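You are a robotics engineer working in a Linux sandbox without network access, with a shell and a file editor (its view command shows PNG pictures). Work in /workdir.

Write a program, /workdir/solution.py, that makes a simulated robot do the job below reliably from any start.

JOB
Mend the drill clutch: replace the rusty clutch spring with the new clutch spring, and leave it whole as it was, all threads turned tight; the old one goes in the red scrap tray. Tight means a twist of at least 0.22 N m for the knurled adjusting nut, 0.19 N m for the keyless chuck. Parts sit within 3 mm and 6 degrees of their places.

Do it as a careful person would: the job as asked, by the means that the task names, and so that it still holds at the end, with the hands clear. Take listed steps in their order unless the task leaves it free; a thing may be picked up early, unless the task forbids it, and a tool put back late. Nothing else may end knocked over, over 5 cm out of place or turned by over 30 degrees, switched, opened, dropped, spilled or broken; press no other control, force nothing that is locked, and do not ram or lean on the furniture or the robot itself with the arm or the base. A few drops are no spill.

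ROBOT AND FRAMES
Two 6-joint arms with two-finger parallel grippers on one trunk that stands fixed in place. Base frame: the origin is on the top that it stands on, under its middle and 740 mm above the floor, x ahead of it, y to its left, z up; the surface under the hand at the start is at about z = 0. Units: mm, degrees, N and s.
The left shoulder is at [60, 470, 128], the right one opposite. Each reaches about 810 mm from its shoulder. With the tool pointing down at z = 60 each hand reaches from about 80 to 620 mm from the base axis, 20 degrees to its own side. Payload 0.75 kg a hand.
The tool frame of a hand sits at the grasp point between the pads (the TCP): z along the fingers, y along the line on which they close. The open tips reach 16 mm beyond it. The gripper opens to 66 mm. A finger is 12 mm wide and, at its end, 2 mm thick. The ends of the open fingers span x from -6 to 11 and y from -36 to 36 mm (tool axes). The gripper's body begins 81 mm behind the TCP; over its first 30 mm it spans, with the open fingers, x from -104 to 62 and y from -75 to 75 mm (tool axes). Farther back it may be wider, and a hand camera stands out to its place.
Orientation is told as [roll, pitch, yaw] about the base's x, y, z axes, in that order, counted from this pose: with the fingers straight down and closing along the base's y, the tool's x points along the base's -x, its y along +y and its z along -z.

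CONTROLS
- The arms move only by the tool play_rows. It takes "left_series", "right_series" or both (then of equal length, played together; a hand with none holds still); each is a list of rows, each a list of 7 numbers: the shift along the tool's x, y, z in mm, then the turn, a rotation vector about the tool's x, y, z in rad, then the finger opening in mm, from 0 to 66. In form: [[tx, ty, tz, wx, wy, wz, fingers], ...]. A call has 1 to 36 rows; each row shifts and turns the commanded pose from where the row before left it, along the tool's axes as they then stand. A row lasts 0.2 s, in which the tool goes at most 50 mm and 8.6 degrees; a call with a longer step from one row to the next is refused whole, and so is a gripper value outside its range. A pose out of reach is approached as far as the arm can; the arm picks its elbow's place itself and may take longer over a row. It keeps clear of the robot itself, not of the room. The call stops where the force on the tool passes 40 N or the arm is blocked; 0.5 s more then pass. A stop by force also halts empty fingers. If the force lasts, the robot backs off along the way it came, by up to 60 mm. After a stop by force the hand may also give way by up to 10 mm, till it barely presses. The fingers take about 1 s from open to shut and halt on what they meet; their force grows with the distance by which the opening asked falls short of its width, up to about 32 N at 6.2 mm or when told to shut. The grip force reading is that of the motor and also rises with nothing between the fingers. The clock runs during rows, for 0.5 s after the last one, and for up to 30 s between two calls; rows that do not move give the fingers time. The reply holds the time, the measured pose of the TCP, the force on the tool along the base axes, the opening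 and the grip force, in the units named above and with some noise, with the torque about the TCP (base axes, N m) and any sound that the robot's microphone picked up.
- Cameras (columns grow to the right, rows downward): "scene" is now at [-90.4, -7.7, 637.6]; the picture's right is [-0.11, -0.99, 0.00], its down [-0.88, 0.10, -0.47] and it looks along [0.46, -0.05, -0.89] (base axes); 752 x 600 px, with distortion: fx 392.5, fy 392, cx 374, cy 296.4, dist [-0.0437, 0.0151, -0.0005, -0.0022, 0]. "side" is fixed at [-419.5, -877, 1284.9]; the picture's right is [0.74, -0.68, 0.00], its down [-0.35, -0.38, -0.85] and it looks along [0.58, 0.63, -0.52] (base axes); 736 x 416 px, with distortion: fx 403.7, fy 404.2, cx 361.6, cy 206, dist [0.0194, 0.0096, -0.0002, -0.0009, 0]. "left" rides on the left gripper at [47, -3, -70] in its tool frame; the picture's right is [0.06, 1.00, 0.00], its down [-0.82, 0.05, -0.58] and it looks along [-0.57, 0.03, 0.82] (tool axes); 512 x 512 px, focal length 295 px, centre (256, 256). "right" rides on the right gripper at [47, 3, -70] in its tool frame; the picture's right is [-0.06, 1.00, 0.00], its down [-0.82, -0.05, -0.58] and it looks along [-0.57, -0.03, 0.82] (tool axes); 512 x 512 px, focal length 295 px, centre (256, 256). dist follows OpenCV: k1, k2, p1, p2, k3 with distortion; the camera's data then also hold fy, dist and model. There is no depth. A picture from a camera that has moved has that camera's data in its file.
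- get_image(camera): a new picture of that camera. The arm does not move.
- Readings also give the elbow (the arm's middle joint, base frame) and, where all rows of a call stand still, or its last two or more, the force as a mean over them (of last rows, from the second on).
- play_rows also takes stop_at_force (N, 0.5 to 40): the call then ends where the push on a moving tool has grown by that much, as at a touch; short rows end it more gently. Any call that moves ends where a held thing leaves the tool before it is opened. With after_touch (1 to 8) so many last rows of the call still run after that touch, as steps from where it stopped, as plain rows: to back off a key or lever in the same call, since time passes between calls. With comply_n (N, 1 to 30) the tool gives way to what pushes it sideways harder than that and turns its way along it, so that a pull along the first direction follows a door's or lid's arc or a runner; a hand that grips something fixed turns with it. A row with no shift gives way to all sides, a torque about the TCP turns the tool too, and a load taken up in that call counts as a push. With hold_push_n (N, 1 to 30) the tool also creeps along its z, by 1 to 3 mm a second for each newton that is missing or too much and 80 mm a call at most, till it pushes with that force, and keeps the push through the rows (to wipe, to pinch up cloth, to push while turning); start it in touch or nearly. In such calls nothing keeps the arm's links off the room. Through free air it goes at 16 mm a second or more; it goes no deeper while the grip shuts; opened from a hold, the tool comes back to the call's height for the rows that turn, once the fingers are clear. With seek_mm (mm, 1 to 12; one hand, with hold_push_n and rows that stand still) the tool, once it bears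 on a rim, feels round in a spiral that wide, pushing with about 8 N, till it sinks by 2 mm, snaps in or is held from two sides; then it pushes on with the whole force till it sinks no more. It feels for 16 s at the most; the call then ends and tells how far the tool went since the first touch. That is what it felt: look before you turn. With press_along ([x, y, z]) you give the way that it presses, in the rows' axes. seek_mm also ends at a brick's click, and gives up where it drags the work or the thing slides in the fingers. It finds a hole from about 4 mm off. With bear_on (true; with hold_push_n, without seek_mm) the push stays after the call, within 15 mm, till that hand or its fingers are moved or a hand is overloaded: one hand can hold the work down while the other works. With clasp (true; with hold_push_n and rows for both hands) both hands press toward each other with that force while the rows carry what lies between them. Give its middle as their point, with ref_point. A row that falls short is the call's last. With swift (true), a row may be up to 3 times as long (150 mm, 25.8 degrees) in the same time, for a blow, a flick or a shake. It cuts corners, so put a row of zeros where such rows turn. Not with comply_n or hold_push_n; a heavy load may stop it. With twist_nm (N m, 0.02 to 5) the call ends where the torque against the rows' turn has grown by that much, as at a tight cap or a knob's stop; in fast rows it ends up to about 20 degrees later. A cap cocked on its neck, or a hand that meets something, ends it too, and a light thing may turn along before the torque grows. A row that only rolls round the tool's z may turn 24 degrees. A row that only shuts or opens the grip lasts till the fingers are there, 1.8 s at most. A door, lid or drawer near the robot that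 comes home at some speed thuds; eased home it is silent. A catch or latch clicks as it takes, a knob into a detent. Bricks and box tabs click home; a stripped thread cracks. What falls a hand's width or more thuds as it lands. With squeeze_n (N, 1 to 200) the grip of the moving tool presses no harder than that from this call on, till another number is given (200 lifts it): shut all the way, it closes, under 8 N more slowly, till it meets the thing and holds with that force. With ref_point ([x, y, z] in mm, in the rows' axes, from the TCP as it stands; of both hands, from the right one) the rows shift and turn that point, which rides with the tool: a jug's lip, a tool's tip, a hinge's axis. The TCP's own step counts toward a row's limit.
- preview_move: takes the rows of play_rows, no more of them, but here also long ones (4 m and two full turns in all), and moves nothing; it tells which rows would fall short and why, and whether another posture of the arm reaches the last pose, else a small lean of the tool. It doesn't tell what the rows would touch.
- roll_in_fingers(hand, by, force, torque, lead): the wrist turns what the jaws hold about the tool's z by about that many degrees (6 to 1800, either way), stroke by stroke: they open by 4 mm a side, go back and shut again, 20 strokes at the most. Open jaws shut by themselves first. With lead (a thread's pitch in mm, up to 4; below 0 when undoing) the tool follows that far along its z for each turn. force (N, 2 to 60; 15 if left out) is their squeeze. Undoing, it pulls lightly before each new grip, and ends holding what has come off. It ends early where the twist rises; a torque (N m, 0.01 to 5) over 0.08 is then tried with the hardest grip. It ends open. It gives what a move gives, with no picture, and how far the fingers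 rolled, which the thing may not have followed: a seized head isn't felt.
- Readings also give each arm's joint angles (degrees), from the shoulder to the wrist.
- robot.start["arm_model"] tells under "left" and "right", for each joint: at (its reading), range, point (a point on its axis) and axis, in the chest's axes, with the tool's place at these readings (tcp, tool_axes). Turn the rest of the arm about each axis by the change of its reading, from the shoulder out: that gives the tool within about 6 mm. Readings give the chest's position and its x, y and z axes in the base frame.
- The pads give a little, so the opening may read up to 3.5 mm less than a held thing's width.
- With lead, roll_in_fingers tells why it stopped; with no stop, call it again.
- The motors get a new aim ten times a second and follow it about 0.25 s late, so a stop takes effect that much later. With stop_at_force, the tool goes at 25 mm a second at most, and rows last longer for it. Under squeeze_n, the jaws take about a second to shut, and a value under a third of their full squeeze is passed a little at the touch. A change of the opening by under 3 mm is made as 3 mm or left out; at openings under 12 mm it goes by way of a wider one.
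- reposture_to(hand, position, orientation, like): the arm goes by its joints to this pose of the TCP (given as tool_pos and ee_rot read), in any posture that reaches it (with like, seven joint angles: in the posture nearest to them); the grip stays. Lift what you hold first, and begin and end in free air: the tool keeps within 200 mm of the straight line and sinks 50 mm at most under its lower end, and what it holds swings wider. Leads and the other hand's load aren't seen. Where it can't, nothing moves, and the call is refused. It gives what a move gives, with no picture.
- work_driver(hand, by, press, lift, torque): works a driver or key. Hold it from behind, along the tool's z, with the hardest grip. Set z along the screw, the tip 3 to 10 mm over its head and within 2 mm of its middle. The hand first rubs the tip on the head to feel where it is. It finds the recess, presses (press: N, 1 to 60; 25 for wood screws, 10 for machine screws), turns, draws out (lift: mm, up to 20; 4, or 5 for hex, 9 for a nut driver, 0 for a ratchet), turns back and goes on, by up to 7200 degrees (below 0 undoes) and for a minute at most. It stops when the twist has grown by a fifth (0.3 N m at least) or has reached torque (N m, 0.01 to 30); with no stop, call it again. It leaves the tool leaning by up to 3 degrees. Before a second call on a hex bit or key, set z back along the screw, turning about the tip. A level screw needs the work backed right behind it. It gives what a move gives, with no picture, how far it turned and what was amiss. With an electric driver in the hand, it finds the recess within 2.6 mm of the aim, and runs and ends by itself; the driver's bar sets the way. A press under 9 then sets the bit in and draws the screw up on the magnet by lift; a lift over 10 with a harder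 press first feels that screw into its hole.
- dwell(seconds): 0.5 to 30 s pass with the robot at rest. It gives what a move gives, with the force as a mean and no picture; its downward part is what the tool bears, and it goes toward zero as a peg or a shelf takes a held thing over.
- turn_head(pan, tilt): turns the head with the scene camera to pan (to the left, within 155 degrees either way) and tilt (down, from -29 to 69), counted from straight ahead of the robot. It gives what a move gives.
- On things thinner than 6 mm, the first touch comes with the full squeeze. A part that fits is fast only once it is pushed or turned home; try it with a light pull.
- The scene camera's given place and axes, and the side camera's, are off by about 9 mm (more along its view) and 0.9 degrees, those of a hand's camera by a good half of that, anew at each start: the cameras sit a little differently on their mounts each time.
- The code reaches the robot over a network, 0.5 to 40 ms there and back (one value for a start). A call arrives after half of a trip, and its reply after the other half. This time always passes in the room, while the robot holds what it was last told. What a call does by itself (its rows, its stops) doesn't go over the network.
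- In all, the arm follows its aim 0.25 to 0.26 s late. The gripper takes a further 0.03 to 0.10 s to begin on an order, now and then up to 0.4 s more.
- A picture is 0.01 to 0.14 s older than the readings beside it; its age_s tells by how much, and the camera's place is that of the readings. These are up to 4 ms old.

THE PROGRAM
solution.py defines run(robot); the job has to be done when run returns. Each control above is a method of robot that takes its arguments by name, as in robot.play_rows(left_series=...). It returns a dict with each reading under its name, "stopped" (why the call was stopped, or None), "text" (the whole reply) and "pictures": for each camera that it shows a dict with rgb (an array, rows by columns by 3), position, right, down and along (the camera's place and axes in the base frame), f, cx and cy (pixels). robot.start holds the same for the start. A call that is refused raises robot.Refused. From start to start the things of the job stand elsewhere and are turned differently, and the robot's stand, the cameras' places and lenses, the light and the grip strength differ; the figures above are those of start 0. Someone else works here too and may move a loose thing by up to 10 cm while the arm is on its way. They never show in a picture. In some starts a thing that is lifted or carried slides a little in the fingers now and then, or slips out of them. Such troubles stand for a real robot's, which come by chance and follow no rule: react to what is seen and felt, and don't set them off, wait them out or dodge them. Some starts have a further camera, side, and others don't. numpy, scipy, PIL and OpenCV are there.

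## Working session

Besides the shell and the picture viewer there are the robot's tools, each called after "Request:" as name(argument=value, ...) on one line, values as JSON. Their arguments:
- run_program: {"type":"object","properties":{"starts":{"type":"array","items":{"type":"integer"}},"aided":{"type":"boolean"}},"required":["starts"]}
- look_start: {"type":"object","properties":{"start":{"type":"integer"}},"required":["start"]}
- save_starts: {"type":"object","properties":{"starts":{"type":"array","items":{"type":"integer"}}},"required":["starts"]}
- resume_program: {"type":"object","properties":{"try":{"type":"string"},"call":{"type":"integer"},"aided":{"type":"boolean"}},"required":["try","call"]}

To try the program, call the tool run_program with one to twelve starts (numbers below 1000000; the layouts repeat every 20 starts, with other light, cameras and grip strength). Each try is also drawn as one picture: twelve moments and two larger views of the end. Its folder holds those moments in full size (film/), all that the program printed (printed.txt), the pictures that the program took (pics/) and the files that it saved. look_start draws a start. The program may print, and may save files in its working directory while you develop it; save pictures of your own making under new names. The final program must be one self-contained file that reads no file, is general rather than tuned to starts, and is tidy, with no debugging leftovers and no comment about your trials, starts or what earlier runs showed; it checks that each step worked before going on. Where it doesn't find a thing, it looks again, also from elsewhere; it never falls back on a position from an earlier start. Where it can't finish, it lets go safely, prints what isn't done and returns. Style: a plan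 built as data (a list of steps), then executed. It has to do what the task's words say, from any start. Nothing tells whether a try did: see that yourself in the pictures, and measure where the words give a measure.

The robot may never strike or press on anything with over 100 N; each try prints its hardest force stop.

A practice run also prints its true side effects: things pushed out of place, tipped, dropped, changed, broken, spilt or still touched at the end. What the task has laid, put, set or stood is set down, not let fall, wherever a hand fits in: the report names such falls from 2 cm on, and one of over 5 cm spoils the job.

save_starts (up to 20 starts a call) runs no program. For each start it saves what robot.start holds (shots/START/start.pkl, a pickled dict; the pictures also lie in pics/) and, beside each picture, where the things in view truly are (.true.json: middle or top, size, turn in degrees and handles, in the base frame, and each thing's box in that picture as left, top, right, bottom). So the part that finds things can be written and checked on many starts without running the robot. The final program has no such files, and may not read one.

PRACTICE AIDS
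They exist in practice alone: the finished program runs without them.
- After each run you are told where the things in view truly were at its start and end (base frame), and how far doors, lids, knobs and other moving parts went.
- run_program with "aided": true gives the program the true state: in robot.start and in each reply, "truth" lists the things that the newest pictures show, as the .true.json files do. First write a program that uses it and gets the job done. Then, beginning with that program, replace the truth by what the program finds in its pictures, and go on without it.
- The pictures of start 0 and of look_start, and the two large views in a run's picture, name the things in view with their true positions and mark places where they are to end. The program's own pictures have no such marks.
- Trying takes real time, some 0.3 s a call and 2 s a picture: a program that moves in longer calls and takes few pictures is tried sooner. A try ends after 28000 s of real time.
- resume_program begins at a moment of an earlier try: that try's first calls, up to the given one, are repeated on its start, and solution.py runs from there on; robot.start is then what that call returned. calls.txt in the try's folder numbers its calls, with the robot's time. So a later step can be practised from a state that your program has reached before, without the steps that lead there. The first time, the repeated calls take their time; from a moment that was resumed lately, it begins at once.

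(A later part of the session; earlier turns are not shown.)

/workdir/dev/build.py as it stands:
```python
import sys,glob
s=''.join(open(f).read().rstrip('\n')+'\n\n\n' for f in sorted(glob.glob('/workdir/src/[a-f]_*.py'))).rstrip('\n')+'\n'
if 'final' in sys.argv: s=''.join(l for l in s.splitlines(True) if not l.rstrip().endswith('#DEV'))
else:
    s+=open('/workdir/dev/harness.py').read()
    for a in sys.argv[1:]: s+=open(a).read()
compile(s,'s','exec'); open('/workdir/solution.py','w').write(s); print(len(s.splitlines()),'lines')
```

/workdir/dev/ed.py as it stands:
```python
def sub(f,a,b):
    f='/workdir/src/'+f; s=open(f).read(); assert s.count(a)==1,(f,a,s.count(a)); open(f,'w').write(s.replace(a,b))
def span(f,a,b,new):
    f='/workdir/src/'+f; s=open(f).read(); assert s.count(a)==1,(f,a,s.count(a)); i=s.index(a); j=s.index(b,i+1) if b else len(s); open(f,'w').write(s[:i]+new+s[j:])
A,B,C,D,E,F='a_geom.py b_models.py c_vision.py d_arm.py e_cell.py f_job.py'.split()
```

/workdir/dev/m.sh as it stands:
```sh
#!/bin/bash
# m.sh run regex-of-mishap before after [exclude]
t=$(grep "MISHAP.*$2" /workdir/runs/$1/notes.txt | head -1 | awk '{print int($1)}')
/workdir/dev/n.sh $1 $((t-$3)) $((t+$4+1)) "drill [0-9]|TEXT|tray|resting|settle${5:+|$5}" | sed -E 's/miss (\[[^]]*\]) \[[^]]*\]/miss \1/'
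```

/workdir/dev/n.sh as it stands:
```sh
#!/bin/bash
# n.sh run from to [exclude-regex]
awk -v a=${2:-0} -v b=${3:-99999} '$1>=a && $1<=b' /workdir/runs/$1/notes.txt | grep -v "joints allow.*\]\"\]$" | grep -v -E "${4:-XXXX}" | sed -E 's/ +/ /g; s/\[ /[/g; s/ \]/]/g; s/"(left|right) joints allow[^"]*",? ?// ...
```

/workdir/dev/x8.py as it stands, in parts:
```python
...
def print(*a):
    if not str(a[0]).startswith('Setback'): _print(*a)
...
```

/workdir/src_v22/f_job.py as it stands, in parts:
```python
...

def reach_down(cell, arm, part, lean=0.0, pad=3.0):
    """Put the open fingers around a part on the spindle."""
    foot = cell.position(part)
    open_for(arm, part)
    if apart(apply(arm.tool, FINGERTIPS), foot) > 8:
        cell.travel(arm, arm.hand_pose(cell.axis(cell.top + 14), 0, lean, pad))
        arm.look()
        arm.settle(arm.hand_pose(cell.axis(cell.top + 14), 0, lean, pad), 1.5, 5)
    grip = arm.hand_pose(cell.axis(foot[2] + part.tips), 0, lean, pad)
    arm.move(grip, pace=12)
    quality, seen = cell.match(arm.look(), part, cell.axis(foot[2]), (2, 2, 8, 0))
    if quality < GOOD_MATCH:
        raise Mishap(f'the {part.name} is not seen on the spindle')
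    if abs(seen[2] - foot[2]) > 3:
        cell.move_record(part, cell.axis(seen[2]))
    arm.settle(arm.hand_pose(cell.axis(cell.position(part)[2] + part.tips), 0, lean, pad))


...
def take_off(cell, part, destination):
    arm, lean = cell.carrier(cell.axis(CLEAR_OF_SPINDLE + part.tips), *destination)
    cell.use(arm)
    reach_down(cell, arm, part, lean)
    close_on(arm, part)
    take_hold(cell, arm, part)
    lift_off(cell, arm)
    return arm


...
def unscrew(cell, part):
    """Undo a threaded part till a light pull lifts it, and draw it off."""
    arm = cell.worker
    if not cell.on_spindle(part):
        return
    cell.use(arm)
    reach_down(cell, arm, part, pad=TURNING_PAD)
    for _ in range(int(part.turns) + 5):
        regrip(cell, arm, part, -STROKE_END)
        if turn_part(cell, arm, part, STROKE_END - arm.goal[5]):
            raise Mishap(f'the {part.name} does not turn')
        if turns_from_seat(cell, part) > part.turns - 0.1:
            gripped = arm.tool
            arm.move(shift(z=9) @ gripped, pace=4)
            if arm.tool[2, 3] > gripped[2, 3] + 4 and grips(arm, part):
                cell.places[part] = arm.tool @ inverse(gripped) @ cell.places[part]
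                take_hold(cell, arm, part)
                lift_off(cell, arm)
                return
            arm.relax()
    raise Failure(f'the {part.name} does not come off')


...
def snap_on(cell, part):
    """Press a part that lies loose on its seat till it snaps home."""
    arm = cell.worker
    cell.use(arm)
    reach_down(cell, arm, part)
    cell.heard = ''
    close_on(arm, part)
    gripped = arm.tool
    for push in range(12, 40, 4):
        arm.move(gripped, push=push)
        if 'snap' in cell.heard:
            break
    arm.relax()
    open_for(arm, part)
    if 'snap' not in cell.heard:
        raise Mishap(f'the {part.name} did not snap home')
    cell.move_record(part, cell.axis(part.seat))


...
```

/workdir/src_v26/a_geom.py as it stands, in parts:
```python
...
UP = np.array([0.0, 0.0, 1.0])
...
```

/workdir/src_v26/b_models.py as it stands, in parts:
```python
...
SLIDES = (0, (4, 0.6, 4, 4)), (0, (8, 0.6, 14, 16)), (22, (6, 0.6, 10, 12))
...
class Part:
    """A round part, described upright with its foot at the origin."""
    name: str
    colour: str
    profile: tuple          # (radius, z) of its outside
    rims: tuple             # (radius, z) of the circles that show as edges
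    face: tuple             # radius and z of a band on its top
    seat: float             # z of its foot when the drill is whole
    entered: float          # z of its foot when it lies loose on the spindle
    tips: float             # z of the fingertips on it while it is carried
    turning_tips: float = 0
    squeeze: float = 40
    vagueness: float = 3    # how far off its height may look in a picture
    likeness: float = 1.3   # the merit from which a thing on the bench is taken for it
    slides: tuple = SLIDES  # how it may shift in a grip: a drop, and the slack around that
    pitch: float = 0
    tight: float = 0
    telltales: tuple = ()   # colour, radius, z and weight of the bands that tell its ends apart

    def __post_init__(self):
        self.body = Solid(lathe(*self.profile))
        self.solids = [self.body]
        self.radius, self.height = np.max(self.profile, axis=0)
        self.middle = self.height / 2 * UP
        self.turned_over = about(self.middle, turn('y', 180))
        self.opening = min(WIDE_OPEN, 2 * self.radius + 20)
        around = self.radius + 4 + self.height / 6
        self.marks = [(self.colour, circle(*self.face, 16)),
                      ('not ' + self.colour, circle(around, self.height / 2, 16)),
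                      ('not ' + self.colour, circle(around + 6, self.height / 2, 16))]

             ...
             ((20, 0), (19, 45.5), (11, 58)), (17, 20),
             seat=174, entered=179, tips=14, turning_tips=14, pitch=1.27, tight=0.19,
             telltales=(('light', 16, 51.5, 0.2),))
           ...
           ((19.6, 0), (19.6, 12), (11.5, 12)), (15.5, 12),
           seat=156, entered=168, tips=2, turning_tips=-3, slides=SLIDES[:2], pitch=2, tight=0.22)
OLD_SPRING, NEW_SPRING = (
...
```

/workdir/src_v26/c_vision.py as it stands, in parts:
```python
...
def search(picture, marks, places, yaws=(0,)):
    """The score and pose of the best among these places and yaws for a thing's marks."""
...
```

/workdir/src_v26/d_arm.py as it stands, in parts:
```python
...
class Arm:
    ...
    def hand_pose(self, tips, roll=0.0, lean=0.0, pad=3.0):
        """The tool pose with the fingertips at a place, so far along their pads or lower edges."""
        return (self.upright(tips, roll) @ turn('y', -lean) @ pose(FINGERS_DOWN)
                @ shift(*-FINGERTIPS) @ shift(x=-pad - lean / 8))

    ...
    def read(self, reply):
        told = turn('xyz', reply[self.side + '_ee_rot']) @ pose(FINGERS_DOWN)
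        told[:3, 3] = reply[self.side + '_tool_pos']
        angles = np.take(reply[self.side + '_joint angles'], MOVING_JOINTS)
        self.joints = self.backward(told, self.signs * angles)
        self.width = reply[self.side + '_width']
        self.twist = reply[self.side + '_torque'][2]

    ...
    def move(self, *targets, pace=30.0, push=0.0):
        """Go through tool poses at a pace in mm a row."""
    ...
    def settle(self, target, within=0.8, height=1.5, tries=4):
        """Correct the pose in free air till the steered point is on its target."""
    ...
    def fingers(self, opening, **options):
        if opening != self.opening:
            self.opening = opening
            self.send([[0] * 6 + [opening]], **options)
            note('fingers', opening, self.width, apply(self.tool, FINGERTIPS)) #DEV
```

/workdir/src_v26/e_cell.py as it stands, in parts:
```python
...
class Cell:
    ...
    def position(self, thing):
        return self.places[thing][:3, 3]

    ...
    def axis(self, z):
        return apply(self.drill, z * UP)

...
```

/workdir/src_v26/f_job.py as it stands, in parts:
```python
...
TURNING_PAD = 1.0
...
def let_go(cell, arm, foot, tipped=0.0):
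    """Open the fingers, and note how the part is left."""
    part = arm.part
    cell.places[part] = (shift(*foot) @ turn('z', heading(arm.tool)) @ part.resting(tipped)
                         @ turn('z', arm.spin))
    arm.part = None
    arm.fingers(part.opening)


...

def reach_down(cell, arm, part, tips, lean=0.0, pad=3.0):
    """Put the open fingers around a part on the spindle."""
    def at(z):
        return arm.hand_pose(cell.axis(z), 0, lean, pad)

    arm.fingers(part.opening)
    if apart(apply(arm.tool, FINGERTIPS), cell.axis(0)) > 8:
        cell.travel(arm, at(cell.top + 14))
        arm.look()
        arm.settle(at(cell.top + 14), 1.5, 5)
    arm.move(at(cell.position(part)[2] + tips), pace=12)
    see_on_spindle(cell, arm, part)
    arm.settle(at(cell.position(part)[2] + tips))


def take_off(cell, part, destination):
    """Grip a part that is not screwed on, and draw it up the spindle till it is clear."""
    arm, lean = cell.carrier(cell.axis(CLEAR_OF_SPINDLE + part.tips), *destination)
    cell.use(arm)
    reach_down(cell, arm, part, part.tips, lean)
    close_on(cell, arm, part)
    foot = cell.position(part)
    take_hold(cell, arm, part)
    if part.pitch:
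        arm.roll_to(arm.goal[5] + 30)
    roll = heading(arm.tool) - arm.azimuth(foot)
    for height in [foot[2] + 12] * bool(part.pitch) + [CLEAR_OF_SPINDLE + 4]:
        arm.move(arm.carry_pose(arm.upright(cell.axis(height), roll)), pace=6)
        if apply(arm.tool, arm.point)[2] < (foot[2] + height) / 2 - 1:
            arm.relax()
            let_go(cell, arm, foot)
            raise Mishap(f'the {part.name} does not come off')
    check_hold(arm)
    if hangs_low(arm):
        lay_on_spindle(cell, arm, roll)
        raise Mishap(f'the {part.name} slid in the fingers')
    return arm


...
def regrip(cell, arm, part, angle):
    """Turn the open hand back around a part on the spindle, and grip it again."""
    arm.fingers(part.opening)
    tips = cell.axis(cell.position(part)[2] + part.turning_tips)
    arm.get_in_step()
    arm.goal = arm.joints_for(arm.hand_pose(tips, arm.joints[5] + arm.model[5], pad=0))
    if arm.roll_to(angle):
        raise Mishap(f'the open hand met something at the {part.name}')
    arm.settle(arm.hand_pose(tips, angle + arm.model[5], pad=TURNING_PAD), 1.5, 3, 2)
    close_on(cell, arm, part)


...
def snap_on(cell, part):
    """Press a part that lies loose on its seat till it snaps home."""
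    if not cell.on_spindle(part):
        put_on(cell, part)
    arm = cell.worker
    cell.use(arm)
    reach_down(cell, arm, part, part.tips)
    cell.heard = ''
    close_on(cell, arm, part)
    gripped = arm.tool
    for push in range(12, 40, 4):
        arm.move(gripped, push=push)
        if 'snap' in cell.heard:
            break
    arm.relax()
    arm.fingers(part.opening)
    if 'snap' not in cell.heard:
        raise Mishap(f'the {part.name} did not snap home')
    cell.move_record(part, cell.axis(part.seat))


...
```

```bash
cd /workdir/dev; cat > e71.py <<'E'
from ed import *
sub(B,'''    tips: float             # z of the fingertips on it while it is carried
    turning_tips: float = 0
''','''    tips: float             # z of the fingertips on it when it is gripped on the bench
    overreach: float = 0    # how much deeper they go on the spindle
''')
sub(B,'''        self.middle = self.height / 2 * UP
''','''        self.middle = self.height / 2 * UP
        self.spindle_tips = self.tips - self.overreach
''')
sub(B,'''tips=14, turning_tips=14, pitch''','''tips=14, pitch''')
sub(B,'''tips=2, turning_tips=-3, slides''','''tips=1.5, overreach=7, slides''')
s=open('/workdir/src/'+F).read()
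s=s.replace('part.turning_tips','part.spindle_tips')
open('/workdir/src/'+F,'w').write(s)
span(F,'''def reach_down(''','''    arm.fingers(part.opening)''','''def reach_down(cell, arm, part, lean=0.0, pad=3.0):
    """Put the open fingers around a part on the spindle."""
    def at(z):
        return arm.hand_pose(cell.axis(z), 0, lean, pad)

''')
sub(F,'''    arm.move(at(cell.position(part)[2] + tips), pace=12)''','''    arm.move(at(cell.position(part)[2] + part.spindle_tips), pace=12)''')
sub(F,'''    arm.settle(at(cell.position(part)[2] + tips))''','''    arm.settle(at(cell.position(part)[2] + part.spindle_tips))''')
sub(F,'''reach_down(cell, arm, part, part.tips, lean)''','''reach_down(cell, arm, part, lean)''')
sub(F,'''        reach_down(cell, arm, part, part.spindle_tips, pad=TURNING_PAD)''','''        reach_down(cell, arm, part, pad=TURNING_PAD)''')
sub(F,'''    reach_down(cell, arm, part, part.spindle_tips, pad=TURNING_PAD)''','''    reach_down(cell, arm, part, pad=TURNING_PAD)''')
sub(F,'''reach_down(cell, arm, part, part.tips)''','''reach_down(cell, arm, part)''')
E
python3 e71.py; cd ..; grep -n "tips\b" src/f_job.py | grep "part\.\|reach_down"; python3 dev/build.py final && python3 dev/names.py long; python3 dev/build.py; grep -n "turning_tips\|reach_down" dev/x*.py | cut -c1-120; W=170 dev/m.sh 051_start1023 "does not lie" 12 14 | cut -c1-150
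```

```text
72:    return arm.part.height - tips < 0.55 * (arm.part.height - arm.part.tips)
101:    arm.move(at(cell.position(part)[2] + part.spindle_tips), pace=12)
103:    arm.settle(at(cell.position(part)[2] + part.spindle_tips))
108:    arm, lean = cell.carrier(cell.axis(CLEAR_OF_SPINDLE + part.tips), *destination)
167:        rise = part.entered + part.tips + 2 - apply(arm.tool, FINGERTIPS)[2]
176:    tips = cell.axis(cell.position(part)[2] + part.spindle_tips)
247:    tips = apply(place, part.tips * UP)
449:    arm = fetch(cell, part, cell.axis(CLEAR_OF_SPINDLE + part.tips))
1874 lines
undefined {'part', 'self'} unused {'run'}
unused attrs {'__post_init__', '__init__'}
unknown attrs set()
long []
1943 lines
 341.7 c219 p48 move right 22 [171.5 -46.9 194.6] miss [-2.7 -1.3 -2.4]
 341.7 c220 p49 hold? 0.63
 341.7 c220 p49 hold? 0.64
 341.7 c220 p49 hold adjusting nut 0.63 [1.2 0. 19.3] change [0.7 0. -0.9] -2.72
 342.9 c222 p50 hold? 0.63
 342.9 c222 p50 hold? 0.64
 342.9 c222 p50 hold adjusting nut 0.63 [1.7 0.2 19.] change [-0.5 0.2 0.4] 1.36
 345.5 c224 p50 move right 4 [174.4 -45.1 173.2] miss [0.2 0.6 -0.8]
 347.2 c226 p50 move right 2 [174.3 -45.9 164.9] miss [0. -0.2 -1.1]
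 347.9 c227 p50 move right 1 [174.2 -46. 164.9] miss [0. -0.3 -1.1]
 349.8 c229 p50 fingers 59.60 59.60 [175.1 -43.9 167.8]
 349.8 c230 p51 match adjusting nut 0.64 [174.2 -45.7 168.] [174.2 -45.4 165.]
 349.8 c230 p51 MISHAP the adjusting nut does not lie in its place on the spindle
 351.0 c231 p51 fingers 66.00 65.50 [175.5 -43. 167.9]
 352.0 c232 p51 fingers 59.60 59.60 [174.8 -44.2 167.7]
 352.8 c233 p51 move right 1 [175.2 -42.8 167.2] miss [0.1 -0. 0.2]
 352.8 c234 p52 match adjusting nut 0.63 [174.2 -45.7 165.] [174.2 -45.4 165.3]
 355.5 c236 p52 fingers 0 38.50 [175.4 -42.7 166.5]
 356.6 c237 p52 roll right 29.58 25.90 [174.4 -45.3 165.] [-0.1 -0. -0. -0.2 0.1 3.6] w 38.70 T -0.54
 357.6 c238 p52 move right 2 [174.9 -46.7 175.3] miss [0.6 -1. -1.7]
 359.1 c239 p52 move right 5 [173.9 -45.6 196.3] miss [-0.3 0. 1.3]
 359.1 c240 p53 hold? 0.62
 359.1 c240 p53 hold? 0.63
 359.1 c240 p53 hold adjusting nut 0.62 [2.5 0.1 18.] change [0.7 0.1 -0.5] -1.33
 361.1 c241 p53 move right 5 [175.2 -46. 196.5] miss [1. -0.3 -0.5]
 361.1 c242 p54 hold? 0.63
 361.1 c242 p54 hold? 0.62
 361.1 c242 p54 hold adjusting nut 0.63 [2.4 -0.2 18.5] change [0.1 -0.2 -0.4] 0.01
 362.3 c244 p55 hold? 0.62
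 362.3 c244 p55 hold? 0.62
 362.3 c244 p55 hold adjusting nut 0.62 [2.9 0. 17.8] change [-0.4 0. 0.7] 0.68
```

```bash
cd /workdir; W=170 dev/n.sh 051_start1023 362 385 "drill [0-9]|TEXT|settle|hold" | sed -E 's/miss (\[[^]]*\]) \[[^]]*\]/miss \1/' | cut -c1-130 | head -24;  python3 - <<'E'
import glob,re,collections,numpy as np
S=collections.defaultdict(list)
for f in sorted(glob.glob('runs/048*/notes.txt')+glob.glob('runs/051*/notes.txt')+glob.glob('runs/043*/notes.txt')):
    step=''
    for l in open(f):
        if '=====' in l: step=l.split('=====')[1].strip()
        m=re.search(r' match (\D+) (\S+) \[([^\]]*)\] \[([^\]]*)\]',l)
        if m:
            a,b=(np.array(m.group(k).split(),float) for k in (3,4))
            if a[2]>100: S[step,m.group(1),round(a[2])].append(b[2]-a[2])
for k,v in S.items():
    if len(v)>5: print(k,len(v),np.percentile(v,[0,5,50,95,100]).round(1))
E
```

```text
 365.7 c247 p55 move right 4 [175. -45.7 175.2] miss [0.8 -0. 1.2]
 367.4 c249 p55 move right 2 [174.7 -45.5 166.] miss [0.5 0.2 -0.]
 368.2 c250 p55 move right 1 [174.6 -45.3 165.2] miss [0.3 0.3 -0.8]
 369.9 c252 p55 fingers 59.60 59.60 [175.7 -42.7 167.1]
 369.9 c253 p56 match adjusting nut 0.60 [174.2 -45.7 168.] [174.8 -45.4 165.7]
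 369.9 c253 p56 ===== screw the nut tight
 370.9 c254 p56 move right 1 [175. -44.3 166.] miss [0.5 0.4 1.]
 370.9 c255 p57 match adjusting nut 0.64 [174.2 -45.7 168.] [174.5 -45.3 165.6]
 374.3 c257 p57 roll right 160.00 159.50 [174.8 -45. 163.4] [-0. -0.3 0.2 0.1 0. 0.5] w 59.60 T 0.00
 376.7 c259 p57 fingers 0 38.50 [173. -47.2 166.]
 380.7 c260 p57 roll right -159.99 -159.30 [174.6 -47.1 164.6] [0.1 0. 0.2 0.1 -0.3 -0.7] w 38.50 T 0.06
 381.6 c261 p57 fingers 59.60 59.60 [174.3 -47.1 164.6]
('unscrew the chuck', 'chuck', 174) 30 [-1.7 -1.6 -0.8  0.   0.4]
('unscrew the chuck', 'chuck', 179) 30 [-2.3 -1.6 -0.8  0.1  0.4]
('pull the collar off and set it aside', 'collar', 134) 30 [-1.6 -1.4 -0.8  0.2  0.3]
('unscrew the adjusting nut', 'adjusting nut', 156) 30 [-2.  -2.  -0.9 -0.2  0.3]
('unscrew the adjusting nut', 'adjusting nut', 168) 43 [-2.9 -2.5 -1.6 -0.2  0. ]
('put the rusty spring in the scrap tray', 'rusty spring', 140) 29 [-1.3 -0.7  0.5  1.9  2.4]
('put the new spring on', 'new spring', 140) 28 [-1.4 -1.1  0.3  1.4  1.8]
('put the nut on', 'adjusting nut', 168) 27 [-3.  -2.3 -1.3 -0.5 -0.2]
('screw the nut tight', 'adjusting nut', 168) 26 [-2.5 -2.4 -1.4 -0.7 -0.4]
('screw the nut tight', 'adjusting nut', 156) 26 [-2.1 -1.6 -1.  -0.2  0.2]
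('put the collar on', 'collar', 135) 26 [-1.3 -1.2 -0.6  0.5  0.7]
('press the collar home', 'collar', 135) 26 [-1.7 -1.3 -0.5  0.1  0.3]
('put the chuck on', 'chuck', 179) 26 [-1.6 -1.5 -0.9 -0.3 -0.3]
('screw the chuck tight', 'chuck', 179) 26 [-1.6 -1.3 -0.8 -0.1  0.4]
('screw the chuck tight', 'chuck', 174) 26 [-1.7 -1.6 -0.9 -0.3  0. ]
```

```bash
cd /workdir/dev; cat > e72.py <<'E'
from ed import *
sub(B,'''           seat=156, entered=168, tips=1.5, overreach=7, slides=SLIDES[:2], pitch=2, tight=0.22)''','''           seat=156, entered=168, tips=1.5, overreach=7, vagueness=4, slides=SLIDES[:2],
           pitch=2, tight=0.22)''')
E
python3 e72.py; cd ..; python3 dev/build.py
```

```text
1944 lines
```

Request:
run_program(starts=[1013,1010,1004,1024,1025,1026,1027,1028,1029,1030,1031,1032])

```text
start 1013: the program ran to its end; ended at 650 s after 444 calls; force stops 0; side effects: none; picture: runs/052_start1013/film.png
truly, at the start (base frame, mm): clutch spring middle [202.0, 156.0, 12.0], turned -93.0 degrees; clutch collar middle [280.0, 0.0, 154.0], turned -90.0 degrees; keyless chuck middle [280.0, 0.0, 206.0], turned -90.0 degrees; red scrap tray top [290.0, -200.0, 4.0], turned -90.0 degrees; leaflet middle [499.0, 336.0, 133.0], turned -100.0 degrees; scrap tray middle [290.0, -200.0, 13.0], turned -90.0 degrees
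truly, at the end (base frame, mm): clutch spring middle [280.0, -1.0, 148.0], turned -169.0 degrees; knurled adjusting nut middle [280.0, 0.0, 162.0], turned -52.0 degrees; clutch collar middle [280.0, 0.0, 154.0], turned -93.0 degrees; keyless chuck middle [280.0, 0.0, 206.0], turned -7.0 degrees; rusty clutch spring middle [291.0, -202.0, 12.0], turned -115.0 degrees; red scrap tray top [290.0, -200.0, 4.0], turned -90.0 degrees; leaflet middle [499.0, 336.0, 133.0], turned -100.0 degrees; scrap tray middle [290.0, -200.0, 13.0], turned -90.0 degrees
Setback: the right arm was stopped: stopped in row 6 (right hand): the held thing left the tool; the commanded pose is now the measured one.
The new spring is in, the drill is whole and tight, and the old spring is scrapped.
clock 650.3 calls 444 pics 78 cpu 40

start 1010: the program ran to its end; ended at 607 s after 400 calls; force stops 0; side effects: none; picture: runs/052_start1010/film.png
truly, at the start (base frame, mm): clutch spring middle [330.0, 254.0, 12.0], turned -68.0 degrees; clutch collar middle [230.0, 50.0, 154.0], turned -90.0 degrees; keyless chuck middle [230.0, 50.0, 206.0], turned -90.0 degrees; red scrap tray top [240.0, -150.0, 4.0], turned -90.0 degrees; spares tray middle [330.0, 254.0, 6.0], turned -68.0 degrees; leaflet middle [585.0, 335.0, 133.0], turned -79.0 degrees
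truly, at the end (base frame, mm): clutch collar middle [230.0, 50.0, 154.0], turned -90.0 degrees; keyless chuck middle [230.0, 50.0, 206.0], turned 71.0 degrees; rusty clutch spring middle [238.0, -148.0, 12.0], turned -100.0 degrees; red scrap tray top [240.0, -150.0, 4.0], turned -90.0 degrees; spares tray middle [330.0, 254.0, 6.0], turned -68.0 degrees; leaflet middle [585.0, 335.0, 133.0], turned -79.0 degrees
The new spring is in, the drill is whole and tight, and the old spring is scrapped.
clock 607.3 calls 400 pics 73 cpu 35

start 1004: the program ran to its end; ended at 644 s after 437 calls; force stops 0; side effects: none; picture: runs/052_start1004/film.png
truly, at the start (base frame, mm): clutch spring middle [240.0, 191.0, 12.0], turned -65.0 degrees; clutch collar middle [280.0, 0.0, 154.0], turned -90.0 degrees; keyless chuck middle [280.0, 0.0, 206.0], turned -90.0 degrees; red scrap tray top [290.0, -200.0, 4.0], turned -90.0 degrees; leaflet middle [482.0, 367.0, 133.0], turned -91.0 degrees; scrap tray middle [290.0, -200.0, 13.0], turned -90.0 degrees; spares tray middle [240.0, 191.0, 6.0], turned -65.0 degrees
truly, at the end (base frame, mm): clutch spring middle [280.0, 0.0, 148.0], turned -134.0 degrees; knurled adjusting nut middle [280.0, 0.0, 162.0], turned -107.0 degrees; clutch collar middle [280.0, 0.0, 154.0], turned -90.0 degrees; keyless chuck middle [280.0, 0.0, 206.0], turned 33.0 degrees; rusty clutch spring middle [291.0, -201.0, 12.0], turned -121.0 degrees; red scrap tray top [290.0, -200.0, 4.0], turned -90.0 degrees; leaflet middle [482.0, 367.0, 133.0], turned -91.0 degrees; scrap tray middle [290.0, -200.0, 13.0], turned -90.0 degrees; spares tray middle [240.0, 191.0, 6.0], turned -65.0 degrees
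The new spring is in, the drill is whole and tight, and the old spring is scrapped.
clock 644.0 calls 437 pics 74 cpu 38

start 1024: the program ran to its end; ended at 626 s after 433 calls; force stops 0; side effects: none; picture: runs/052_start1024/film.png
truly, at the start (base frame, mm): clutch spring middle [240.0, 191.0, 12.0], turned -65.0 degrees; clutch collar middle [280.0, 0.0, 154.0], turned -90.0 degrees; keyless chuck middle [280.0, 0.0, 206.0], turned -90.0 degrees; red scrap tray top [290.0, -200.0, 4.0], turned -90.0 degrees; leaflet middle [482.0, 367.0, 133.0], turned -91.0 degrees; scrap tray middle [290.0, -200.0, 13.0], turned -90.0 degrees; spares tray middle [240.0, 191.0, 6.0], turned -65.0 degrees
truly, at the end (base frame, mm): clutch spring middle [280.0, 1.0, 148.0], turned -134.0 degrees; knurled adjusting nut middle [280.0, 0.0, 162.0], turned -38.0 degrees; clutch collar middle [280.0, 0.0, 154.0], turned -90.0 degrees; keyless chuck middle [280.0, 0.0, 206.0], turned -66.0 degrees; rusty clutch spring middle [293.0, -203.0, 12.0], turned -120.0 degrees; red scrap tray top [290.0, -200.0, 4.0], turned -90.0 degrees; leaflet middle [482.0, 367.0, 133.0], turned -91.0 degrees; scrap tray middle [290.0, -200.0, 13.0], turned -90.0 degrees; spares tray middle [240.0, 191.0, 6.0], turned -65.0 degrees
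The new spring is in, the drill is whole and tight, and the old spring is scrapped.
clock 626.3 calls 433 pics 73 cpu 36

start 1025: the program ran to its end; ended at 629 s after 417 calls; force stops 0; side effects: none; picture: runs/052_start1025/film.png
truly, at the start (base frame, mm): clutch spring middle [246.0, 335.0, 12.0], turned -105.0 degrees; clutch collar middle [180.0, 100.0, 154.0], turned -90.0 degrees; keyless chuck middle [180.0, 100.0, 206.0], turned -90.0 degrees; red scrap tray top [190.0, -100.0, 4.0], turned -90.0 degrees; leaflet middle [458.0, 399.0, 133.0], turned -95.0 degrees; spares tray middle [246.0, 335.0, 6.0], turned -105.0 degrees
truly, at the end (base frame, mm): clutch spring middle [181.0, 100.0, 148.0], turned -176.0 degrees; clutch collar middle [180.0, 100.0, 154.0], turned -91.0 degrees; keyless chuck middle [180.0, 100.0, 206.0], turned 68.0 degrees; rusty clutch spring middle [189.0, -97.0, 12.0], turned -94.0 degrees; red scrap tray top [190.0, -100.0, 4.0], turned -90.0 degrees; leaflet middle [458.0, 399.0, 133.0], turned -95.0 degrees; spares tray middle [246.0, 335.0, 6.0], turned -105.0 degrees
Setback: the adjusting nut is no longer where it was.
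The new spring is in, the drill is whole and tight, and the old spring is scrapped.
clock 629.2 calls 417 pics 77 cpu 38

start 1026: the program ran to its end; ended at 641 s after 435 calls; force stops 0; side effects: none; picture: runs/052_start1026/film.png
truly, at the start (base frame, mm): clutch spring middle [128.0, 177.0, 12.0], turned -117.0 degrees; clutch collar middle [130.0, -50.0, 154.0], turned -90.0 degrees; keyless chuck middle [130.0, -50.0, 206.0], turned -90.0 degrees; red scrap tray top [140.0, -250.0, 4.0], turned -90.0 degrees; leaflet middle [408.0, 240.0, 133.0], turned -106.0 degrees; scrap tray middle [140.0, -250.0, 13.0], turned -90.0 degrees
truly, at the end (base frame, mm): clutch spring middle [130.0, -49.0, 148.0], turned -138.0 degrees; knurled adjusting nut middle [130.0, -50.0, 162.0], turned -110.0 degrees; clutch collar middle [130.0, -50.0, 154.0], turned -90.0 degrees; keyless chuck middle [130.0, -50.0, 206.0], turned 39.0 degrees; rusty clutch spring middle [139.0, -251.0, 12.0], turned -85.0 degrees; red scrap tray top [140.0, -250.0, 4.0], turned -90.0 degrees; leaflet middle [408.0, 240.0, 133.0], turned -106.0 degrees; scrap tray middle [140.0, -250.0, 13.0], turned -90.0 degrees
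Setback: the adjusting nut is no longer where it was.
The new spring is in, the drill is whole and tight, and the old spring is scrapped.
clock 641.4 calls 435 pics 76 cpu 39

start 1027: the program ran to its end; ended at 614 s after 402 calls; force stops 0; side effects: none; picture: runs/052_start1027/film.png
truly, at the start (base frame, mm): clutch spring middle [275.0, 213.0, 12.0], turned -60.0 degrees; clutch collar middle [180.0, 50.0, 154.0], turned -90.0 degrees; keyless chuck middle [180.0, 50.0, 206.0], turned -90.0 degrees; red scrap tray top [190.0, -150.0, 4.0], turned -90.0 degrees; leaflet middle [511.0, 344.0, 133.0], turned -101.0 degrees; spares tray middle [275.0, 213.0, 6.0], turned -60.0 degrees
truly, at the end (base frame, mm): clutch spring middle [180.0, 50.0, 148.0], turned -131.0 degrees; clutch collar middle [180.0, 50.0, 154.0], turned -89.0 degrees; keyless chuck middle [180.0, 50.0, 206.0], turned 56.0 degrees; rusty clutch spring middle [189.0, -151.0, 12.0], turned -100.0 degrees; red scrap tray top [190.0, -150.0, 4.0], turned -90.0 degrees; leaflet middle [511.0, 344.0, 133.0], turned -101.0 degrees; spares tray middle [275.0, 213.0, 6.0], turned -60.0 degrees
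The new spring is in, the drill is whole and tight, and the old spring is scrapped.
clock 613.8 calls 402 pics 73 cpu 36

start 1028: the program ran to its end; ended at 617 s after 422 calls; force stops 0; side effects: none; picture: runs/052_start1028/film.png
truly, at the start (base frame, mm): clutch spring middle [407.0, 96.0, 12.0], turned -115.0 degrees; clutch collar middle [280.0, -100.0, 154.0], turned -90.0 degrees; keyless chuck middle [280.0, -100.0, 206.0], turned -90.0 degrees; red scrap tray top [290.0, -300.0, 4.0], turned -90.0 degrees; scrap tray middle [290.0, -300.0, 13.0], turned -90.0 degrees
truly, at the end (base frame, mm): clutch spring middle [280.0, -100.0, 148.0], turned -139.0 degrees; knurled adjusting nut middle [280.0, -100.0, 162.0], turned -84.0 degrees; clutch collar middle [280.0, -100.0, 154.0], turned -95.0 degrees; keyless chuck middle [280.0, -100.0, 206.0], turned 70.0 degrees; rusty clutch spring middle [287.0, -302.0, 12.0], turned -113.0 degrees; red scrap tray top [290.0, -300.0, 4.0], turned -90.0 degrees; scrap tray middle [290.0, -300.0, 13.0], turned -90.0 degrees
The new spring is in, the drill is whole and tight, and the old spring is scrapped.
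clock 616.8 calls 422 pics 73 cpu 36

start 1029: the program ran to its end; ended at 1161 s after 642 calls; force stops 0; side effects: none; picture: runs/052_start1029/film.png
truly, at the start (base frame, mm): clutch spring middle [151.0, 64.0, 12.0], turned -75.0 degrees; clutch collar middle [180.0, -100.0, 154.0], turned -90.0 degrees; keyless chuck middle [180.0, -100.0, 206.0], turned -90.0 degrees; red scrap tray top [190.0, -300.0, 4.0], turned -90.0 degrees; leaflet middle [412.0, 230.0, 133.0], turned -87.0 degrees; scrap tray middle [190.0, -300.0, 13.0], turned -90.0 degrees
truly, at the end (base frame, mm): clutch spring middle [181.0, -101.0, 148.0], turned -77.0 degrees; knurled adjusting nut middle [358.0, -545.0, 6.0], turned 154.0 degrees; clutch collar middle [350.0, -339.0, 20.0], turned -137.0 degrees; keyless chuck middle [20.0, -211.0, 32.0], turned 89.0 degrees; rusty clutch spring middle [185.0, -300.0, 12.0], turned -125.0 degrees; red scrap tray top [190.0, -300.0, 4.0], turned -90.0 degrees; leaflet middle [412.0, 230.0, 133.0], turned -87.0 degrees; scrap tray middle [190.0, -300.0, 13.0], turned -90.0 degrees
Setback: the adjusting nut was not got into a good grip.
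Setback: the fingers missed the adjusting nut.
Setback: the adjusting nut is no longer where it was.
Setback: the fingers missed the new spring.
Setback: the new spring is no longer where it was.
Setback: the hands find no room at the new spring.
Setback: the hands find no room at the new spring.
Setback: the new spring is no longer where it was.
Setback: the hands find no room at the new spring.
Setback: the hands find no room at the new spring.
Setback: the hands find no room at the new spring.
Setback: the hands find no room at the new spring.
Could not put the new spring on: it went wrong again and again.
Not done: put the new spring on; put the nut on; screw the nut tight; put the collar on; press the collar home; put the chuck on; screw the chuck tight.
clock 1160.7 calls 642 pics 201 cpu 325

start 1030: the program ran to its end; ended at 231 s after 106 calls; force stops 0; side effects: none; picture: runs/052_start1030/film.png
truly, at the start (base frame, mm): clutch spring middle [330.0, 254.0, 12.0], turned -68.0 degrees; clutch collar middle [230.0, 50.0, 154.0], turned -90.0 degrees; keyless chuck middle [230.0, 50.0, 206.0], turned -90.0 degrees; red scrap tray top [240.0, -150.0, 4.0], turned -90.0 degrees; spares tray middle [330.0, 254.0, 6.0], turned -68.0 degrees; leaflet middle [585.0, 335.0, 133.0], turned -79.0 degrees
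truly, at the end (base frame, mm): clutch spring middle [330.0, 254.0, 12.0], turned -68.0 degrees; clutch collar middle [230.0, 50.0, 154.0], turned -90.0 degrees; keyless chuck middle [118.0, 26.0, 21.0], turned -112.0 degrees; red scrap tray top [240.0, -150.0, 4.0], turned -90.0 degrees; spares tray middle [330.0, 254.0, 6.0], turned -68.0 degrees; leaflet middle [585.0, 335.0, 133.0], turned -79.0 degrees
Setback: the left arm was stopped: stopped in row 5 (left hand): the held thing left the tool; the commanded pose is now the measured one.
Setback: the hands find no room at the chuck.
Setback: the hands find no room at the chuck.
Setback: the hands find no room at the chuck.
Setback: the hands find no room at the chuck.
Setback: the hands find no room at the chuck.
Setback: the hands find no room at the chuck.
Setback: the hands find no room at the chuck.
Setback: the hands find no room at the chuck.
Could not set the chuck aside: it went wrong again and again.
Not done: set the chuck aside; pull the collar off and set it aside; unscrew the adjusting nut; set the nut aside; put the rusty spring in the scrap tray; put the new spring on; put the nut on; screw the nut tight; put the collar on; press the collar home; put the chuck on; screw the chuck tight.
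clock 231.3 calls 106 pics 31 cpu 76

start 1031: the program ran to its end; ended at 639 s after 433 calls; force stops 0; side effects: none; picture: runs/052_start1031/film.png
truly, at the start (base frame, mm): clutch spring middle [202.0, 289.0, 12.0], turned -97.0 degrees; clutch collar middle [180.0, 100.0, 154.0], turned -90.0 degrees; keyless chuck middle [180.0, 100.0, 206.0], turned -90.0 degrees; red scrap tray top [190.0, -100.0, 4.0], turned -90.0 degrees; leaflet middle [459.0, 392.0, 133.0], turned -94.0 degrees; spares tray middle [202.0, 289.0, 6.0], turned -97.0 degrees
truly, at the end (base frame, mm): clutch spring middle [180.0, 101.0, 148.0], turned -134.0 degrees; clutch collar middle [180.0, 100.0, 154.0], turned -92.0 degrees; keyless chuck middle [180.0, 100.0, 206.0], turned 54.0 degrees; rusty clutch spring middle [190.0, -98.0, 12.0], turned -90.0 degrees; red scrap tray top [190.0, -100.0, 4.0], turned -90.0 degrees; leaflet middle [459.0, 392.0, 133.0], turned -94.0 degrees; spares tray middle [202.0, 289.0, 6.0], turned -97.0 degrees
The new spring is in, the drill is whole and tight, and the old spring is scrapped.
clock 638.7 calls 433 pics 73 cpu 38

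start 1032: the program ran to its end; ended at 614 s after 415 calls; force stops 0; side effects: none; picture: runs/052_start1032/film.png
truly, at the start (base frame, mm): clutch spring middle [336.0, 266.0, 12.0], turned -58.0 degrees; clutch collar middle [280.0, 50.0, 154.0], turned -90.0 degrees; keyless chuck middle [280.0, 50.0, 206.0], turned -90.0 degrees; red scrap tray top [290.0, -150.0, 4.0], turned -90.0 degrees; spares tray middle [336.0, 266.0, 6.0], turned -58.0 degrees; leaflet middle [603.0, 349.0, 133.0], turned -82.0 degrees
truly, at the end (base frame, mm): clutch spring middle [280.0, 50.0, 148.0], turned -130.0 degrees; clutch collar middle [280.0, 50.0, 154.0], turned -90.0 degrees; keyless chuck middle [280.0, 50.0, 206.0], turned 52.0 degrees; rusty clutch spring middle [288.0, -149.0, 12.0], turned -103.0 degrees; red scrap tray top [290.0, -150.0, 4.0], turned -90.0 degrees; spares tray middle [336.0, 266.0, 6.0], turned -58.0 degrees; leaflet middle [603.0, 349.0, 133.0], turned -82.0 degrees
The new spring is in, the drill is whole and tight, and the old spring is scrapped.
clock 614.5 calls 415 pics 73 cpu 37
```

```bash
cd /workdir; grep -n "=====\|MISHAP" runs/052_start1029/notes.txt | sed -E 's/ +/ /g' | cut -c1-90 | sed -n 5,16p; W=170 dev/n.sh 052_start1029 240 330 "drill [0-9]|TEXT|settle|hold\?|tray|spot|resting" | sed -E 's/miss (\[[^]]*\]) \[[^]]*\]/miss \1/' | cut -c1-130 | head -70
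```

```text
165: 150.6 c95 p22 ===== unscrew the adjusting nut
222: 243.7 c146 p26 ===== set the nut aside
459: 398.7 c282 p67 MISHAP the adjusting nut was not got into a good grip
485: 413.1 c295 p71 MISHAP the fingers missed the adjusting nut
538: 449.5 c326 p80 MISHAP the adjusting nut is no longer where it was
683: 549.5 c410 p105 ===== put the rusty spring in the scrap tray
720: 576.3 c432 p112 ===== put the new spring on
770: 609.1 c460 p120 MISHAP the fingers missed the new spring
904: 694.0 c492 p133 MISHAP the new spring is no longer where it was
1017: 756.5 c516 p144 MISHAP the hands find no room at the new spring
1159: 834.5 c542 p156 MISHAP the hands find no room at the new spring
1216: 879.8 c557 p162 MISHAP the new spring is no longer where it was
 240.0 c142 p25 fingers 0 38.60 [168.1 -111.6 163.1]
 241.1 c143 p25 roll right 27.38 26.90 [168.6 -113.5 168.1] [0.2 0.1 -0.1 0.4 -0.1 0.5] w 38.60 T 0.00
 242.4 c144 p25 move right 4 [163.8 -112.2 178.] miss [-0.9 0.3 -2.]
 243.7 c145 p25 move right 4 [164.9 -112.2 192.9] miss [0.2 0.3 -2.1]
 243.7 c146 p26 hold adjusting nut 0.49 [-3.7 1.7 18.5] change [5.8 1.7 -7.4] -13.53
 243.7 c146 p26 ===== set the nut aside
 243.7 c146 p26 roomiest right 2.75 6.93 [417. -480. 3.3] roll 0.00 lean -13.68 fall 0.00
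 250.4 c147 p26 move right 23 [418.9 -480.2 43.] miss [-1.1 -0.2 -2.]
 250.4 c148 p27 hold adjusting nut 0.59 [-3.9 1.8 18.2] change [0.2 1.8 0.2] 0.67
 252.2 c149 p27 move right 4 [418.6 -480.3 6.7] miss [-1.4 -0.3 -1.3]
 253.1 c150 p27 move right 2 [418.7 -480.4 -3.3] miss [-1.3 -0.4 -2.3]
 255.6 c152 p27 fingers 59.60 59.70 [415.3 -480.2 -0.3]
 256.9 c153 p27 move right 4 [418. -480.5 32.6] miss [2.7 -0.3 0.9]
 256.9 c154 p28 match adjusting nut 0.71 [418.6 -480.3 0.] [414.2 -477.3 0.]
 258.9 c155 p28 fingers 66.00 65.60 [418. -480.5 32.8]
 261.7 c156 p28 move right 11 [356.5 -478.6 204.3] miss [-0.8 -1. 1.3]
 261.7 c157 p29 found adjusting nut 1.88 [412.2 -477.3 6.] 0.00 0.00
 261.7 c157 p29 roomiest right 3.91 5.65 [415.2 -477.3 1.5] roll 0.00 lean -0.00 fall 0.00
 265.4 c158 p29 move right 9 [415.2 -478.2 37.] miss [-0.1 -0.9 -0.]
 265.4 c159 p30 found adjusting nut 1.86 [412.2 -477.3 6.] 0.00 0.00
 266.6 c160 p30 fingers 59.60 59.70 [414.7 -478.1 36.1]
 267.3 c162 p31 match adjusting nut 0.67 [412.2 -477.3 0.] [412. -477.4 -0.]
 268.4 c163 p31 move right 2 [414.2 -478.6 3.2] miss [-0.8 -1.2 -0.3]
 268.4 c164 p32 match adjusting nut 0.66 [412. -477.4 -0.] [412.5 -477.4 -1.3]
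 271.0 c166 p32 fingers 0 38.60 [415.7 -478.2 -0.1]
 272.3 c167 p32 move right 4 [413.3 -477.8 25.1] miss [0.8 0.5 1.4]
 272.3 c168 p33 hold adjusting nut 0.58 [-1.5 1.8 22.7] change [4.7 1.8 -5.5] -10.53
 273.8 c169 p33 move right 2 [413.5 -477.1 8.9] miss [1.3 0.2 0.9]
 275.1 c170 p33 move right 4 [410.8 -477.2 -4.2] miss [-1.5 0.1 -3.2]
 277.2 c172 p33 fingers 59.60 59.40 [410.6 -477.3 2.7]
 278.5 c173 p33 move right 4 [411.2 -477.5 34.] miss [0.7 -0.1 -0.7]
 278.5 c174 p34 match adjusting nut 0.71 [410.8 -477.3 0.] [406.4 -474.3 -0.]
 280.5 c175 p34 fingers 66.00 65.90 [411.3 -477.5 34.2]
 283.1 c176 p34 move right 10 [349.2 -475. 202.7] miss [-0.3 -0. -0.3]
 283.1 c177 p35 found adjusting nut 1.88 [405.9 -474.3 6.] 0.00 0.00
 283.1 c177 p35 roomiest right 5.35 5.65 [408.5 -472.8 1.5] roll 29.78 lean -0.00 fall 0.00
 287.6 c178 p35 move right 13 [409.7 -472.2 35.4] miss [1.3 0.5 -1.6]
 287.6 c179 p36 found adjusting nut 1.88 [404.6 -475.6 6.] 0.00 0.00
 288.5 c180 p36 fingers 59.60 59.90 [409.8 -472.5 34.7]
 289.3 c182 p37 match adjusting nut 0.66 [404.6 -475.6 0.] [404.1 -476. -0.]
 290.4 c183 p37 move right 2 [405.5 -474.2 3.] miss [-1.2 0.3 -0.5]
 290.4 c184 p38 match adjusting nut 0.64 [404.1 -476. -0.] [404.6 -475.9 -1.2]
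 292.9 c186 p38 fingers 0 38.30 [407.4 -475.5 -0.9]
 294.3 c187 p38 move right 4 [405.3 -476.7 23.4] miss [0.1 0.1 -0.3]
 294.3 c188 p39 hold adjusting nut 0.56 [-2.5 1.8 21.9] change [5.1 1.8 -5.6] -13.68
 294.3 c188 p39 roomiest right 2.79 6.16 [328.9 -509.9 6.3] roll 0.00 lean -13.67 fall 0.00
 300.5 c189 p39 move right 20 [329.1 -509.6 43.5] miss [-0.9 0.4 -1.5]
 300.5 c190 p40 hold adjusting nut 0.60 [-2.8 1.8 22.3] change [0.2 1.8 -0.4] -0.05
 302.2 c191 p40 move right 4 [329.5 -509.9 7.2] miss [-0.5 0.1 -0.8]
 303.6 c192 p40 move right 4 [328.9 -509.6 -3.4] miss [-1.1 0.4 -2.4]
 305.6 c194 p40 fingers 59.60 59.40 [327.7 -509.6 3.1]
 306.9 c195 p40 move right 4 [328.4 -509.8 34.7] miss [0.7 -0.2 -0.5]
 306.9 c196 p41 match adjusting nut 0.71 [328.9 -509.7 0.] [324.9 -506.4 -0.]
 308.4 c197 p41 fingers 66.00 65.90 [328.9 -509.8 34.8]
 311.1 c198 p41 move right 10 [267.7 -500.7 202.6] miss [-0.4 0.6 -0.4]
 311.1 c199 p42 found adjusting nut 1.91 [322.9 -506.4 6.] 0.00 0.00
 311.1 c199 p42 roomiest right 3.03 5.65 [325.9 -506.7 1.5] roll 0.00 lean -0.00 fall 0.00
 314.7 c200 p42 move right 9 [327.7 -505.8 34.9] miss [1.8 0.8 -2.1]
 314.7 c201 p43 found adjusting nut 1.87 [324.4 -506.4 6.] 0.00 0.00
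 315.7 c202 p43 fingers 59.60 59.90 [327.4 -505.8 34.3]
 316.5 c204 p44 match adjusting nut 0.67 [324.4 -506.4 0.] [323.2 -506.3 -0.]
 317.6 c205 p44 move right 2 [325.5 -507.3 3.] miss [-0.7 -0.7 -0.5]
 317.6 c206 p45 match adjusting nut 0.63 [323.2 -506.3 -0.] [323.2 -506.5 -0.1]
 320.4 c209 p45 fingers 0 38.60 [326.7 -507.7 1.7]
 321.7 c210 p45 move right 4 [324.4 -507.4 26.7] miss [1.3 0. 1.7]
 321.7 c211 p46 hold adjusting nut 0.57 [-2. 1.8 24.] change [5.6 1.8 -6.2] -13.77
 323.1 c212 p46 move right 2 [325.8 -506.3 8.] miss [1.4 0.1 0.]
 324.4 c213 p46 move right 4 [323.8 -506.1 -2.6] miss [-0.6 0.3 -1.6]
 326.2 c215 p46 fingers 59.60 59.40 [323.8 -506.1 5.7]
 327.6 c216 p46 move right 4 [324.8 -506.1 38.1] miss [0.9 0. 0.4]
```

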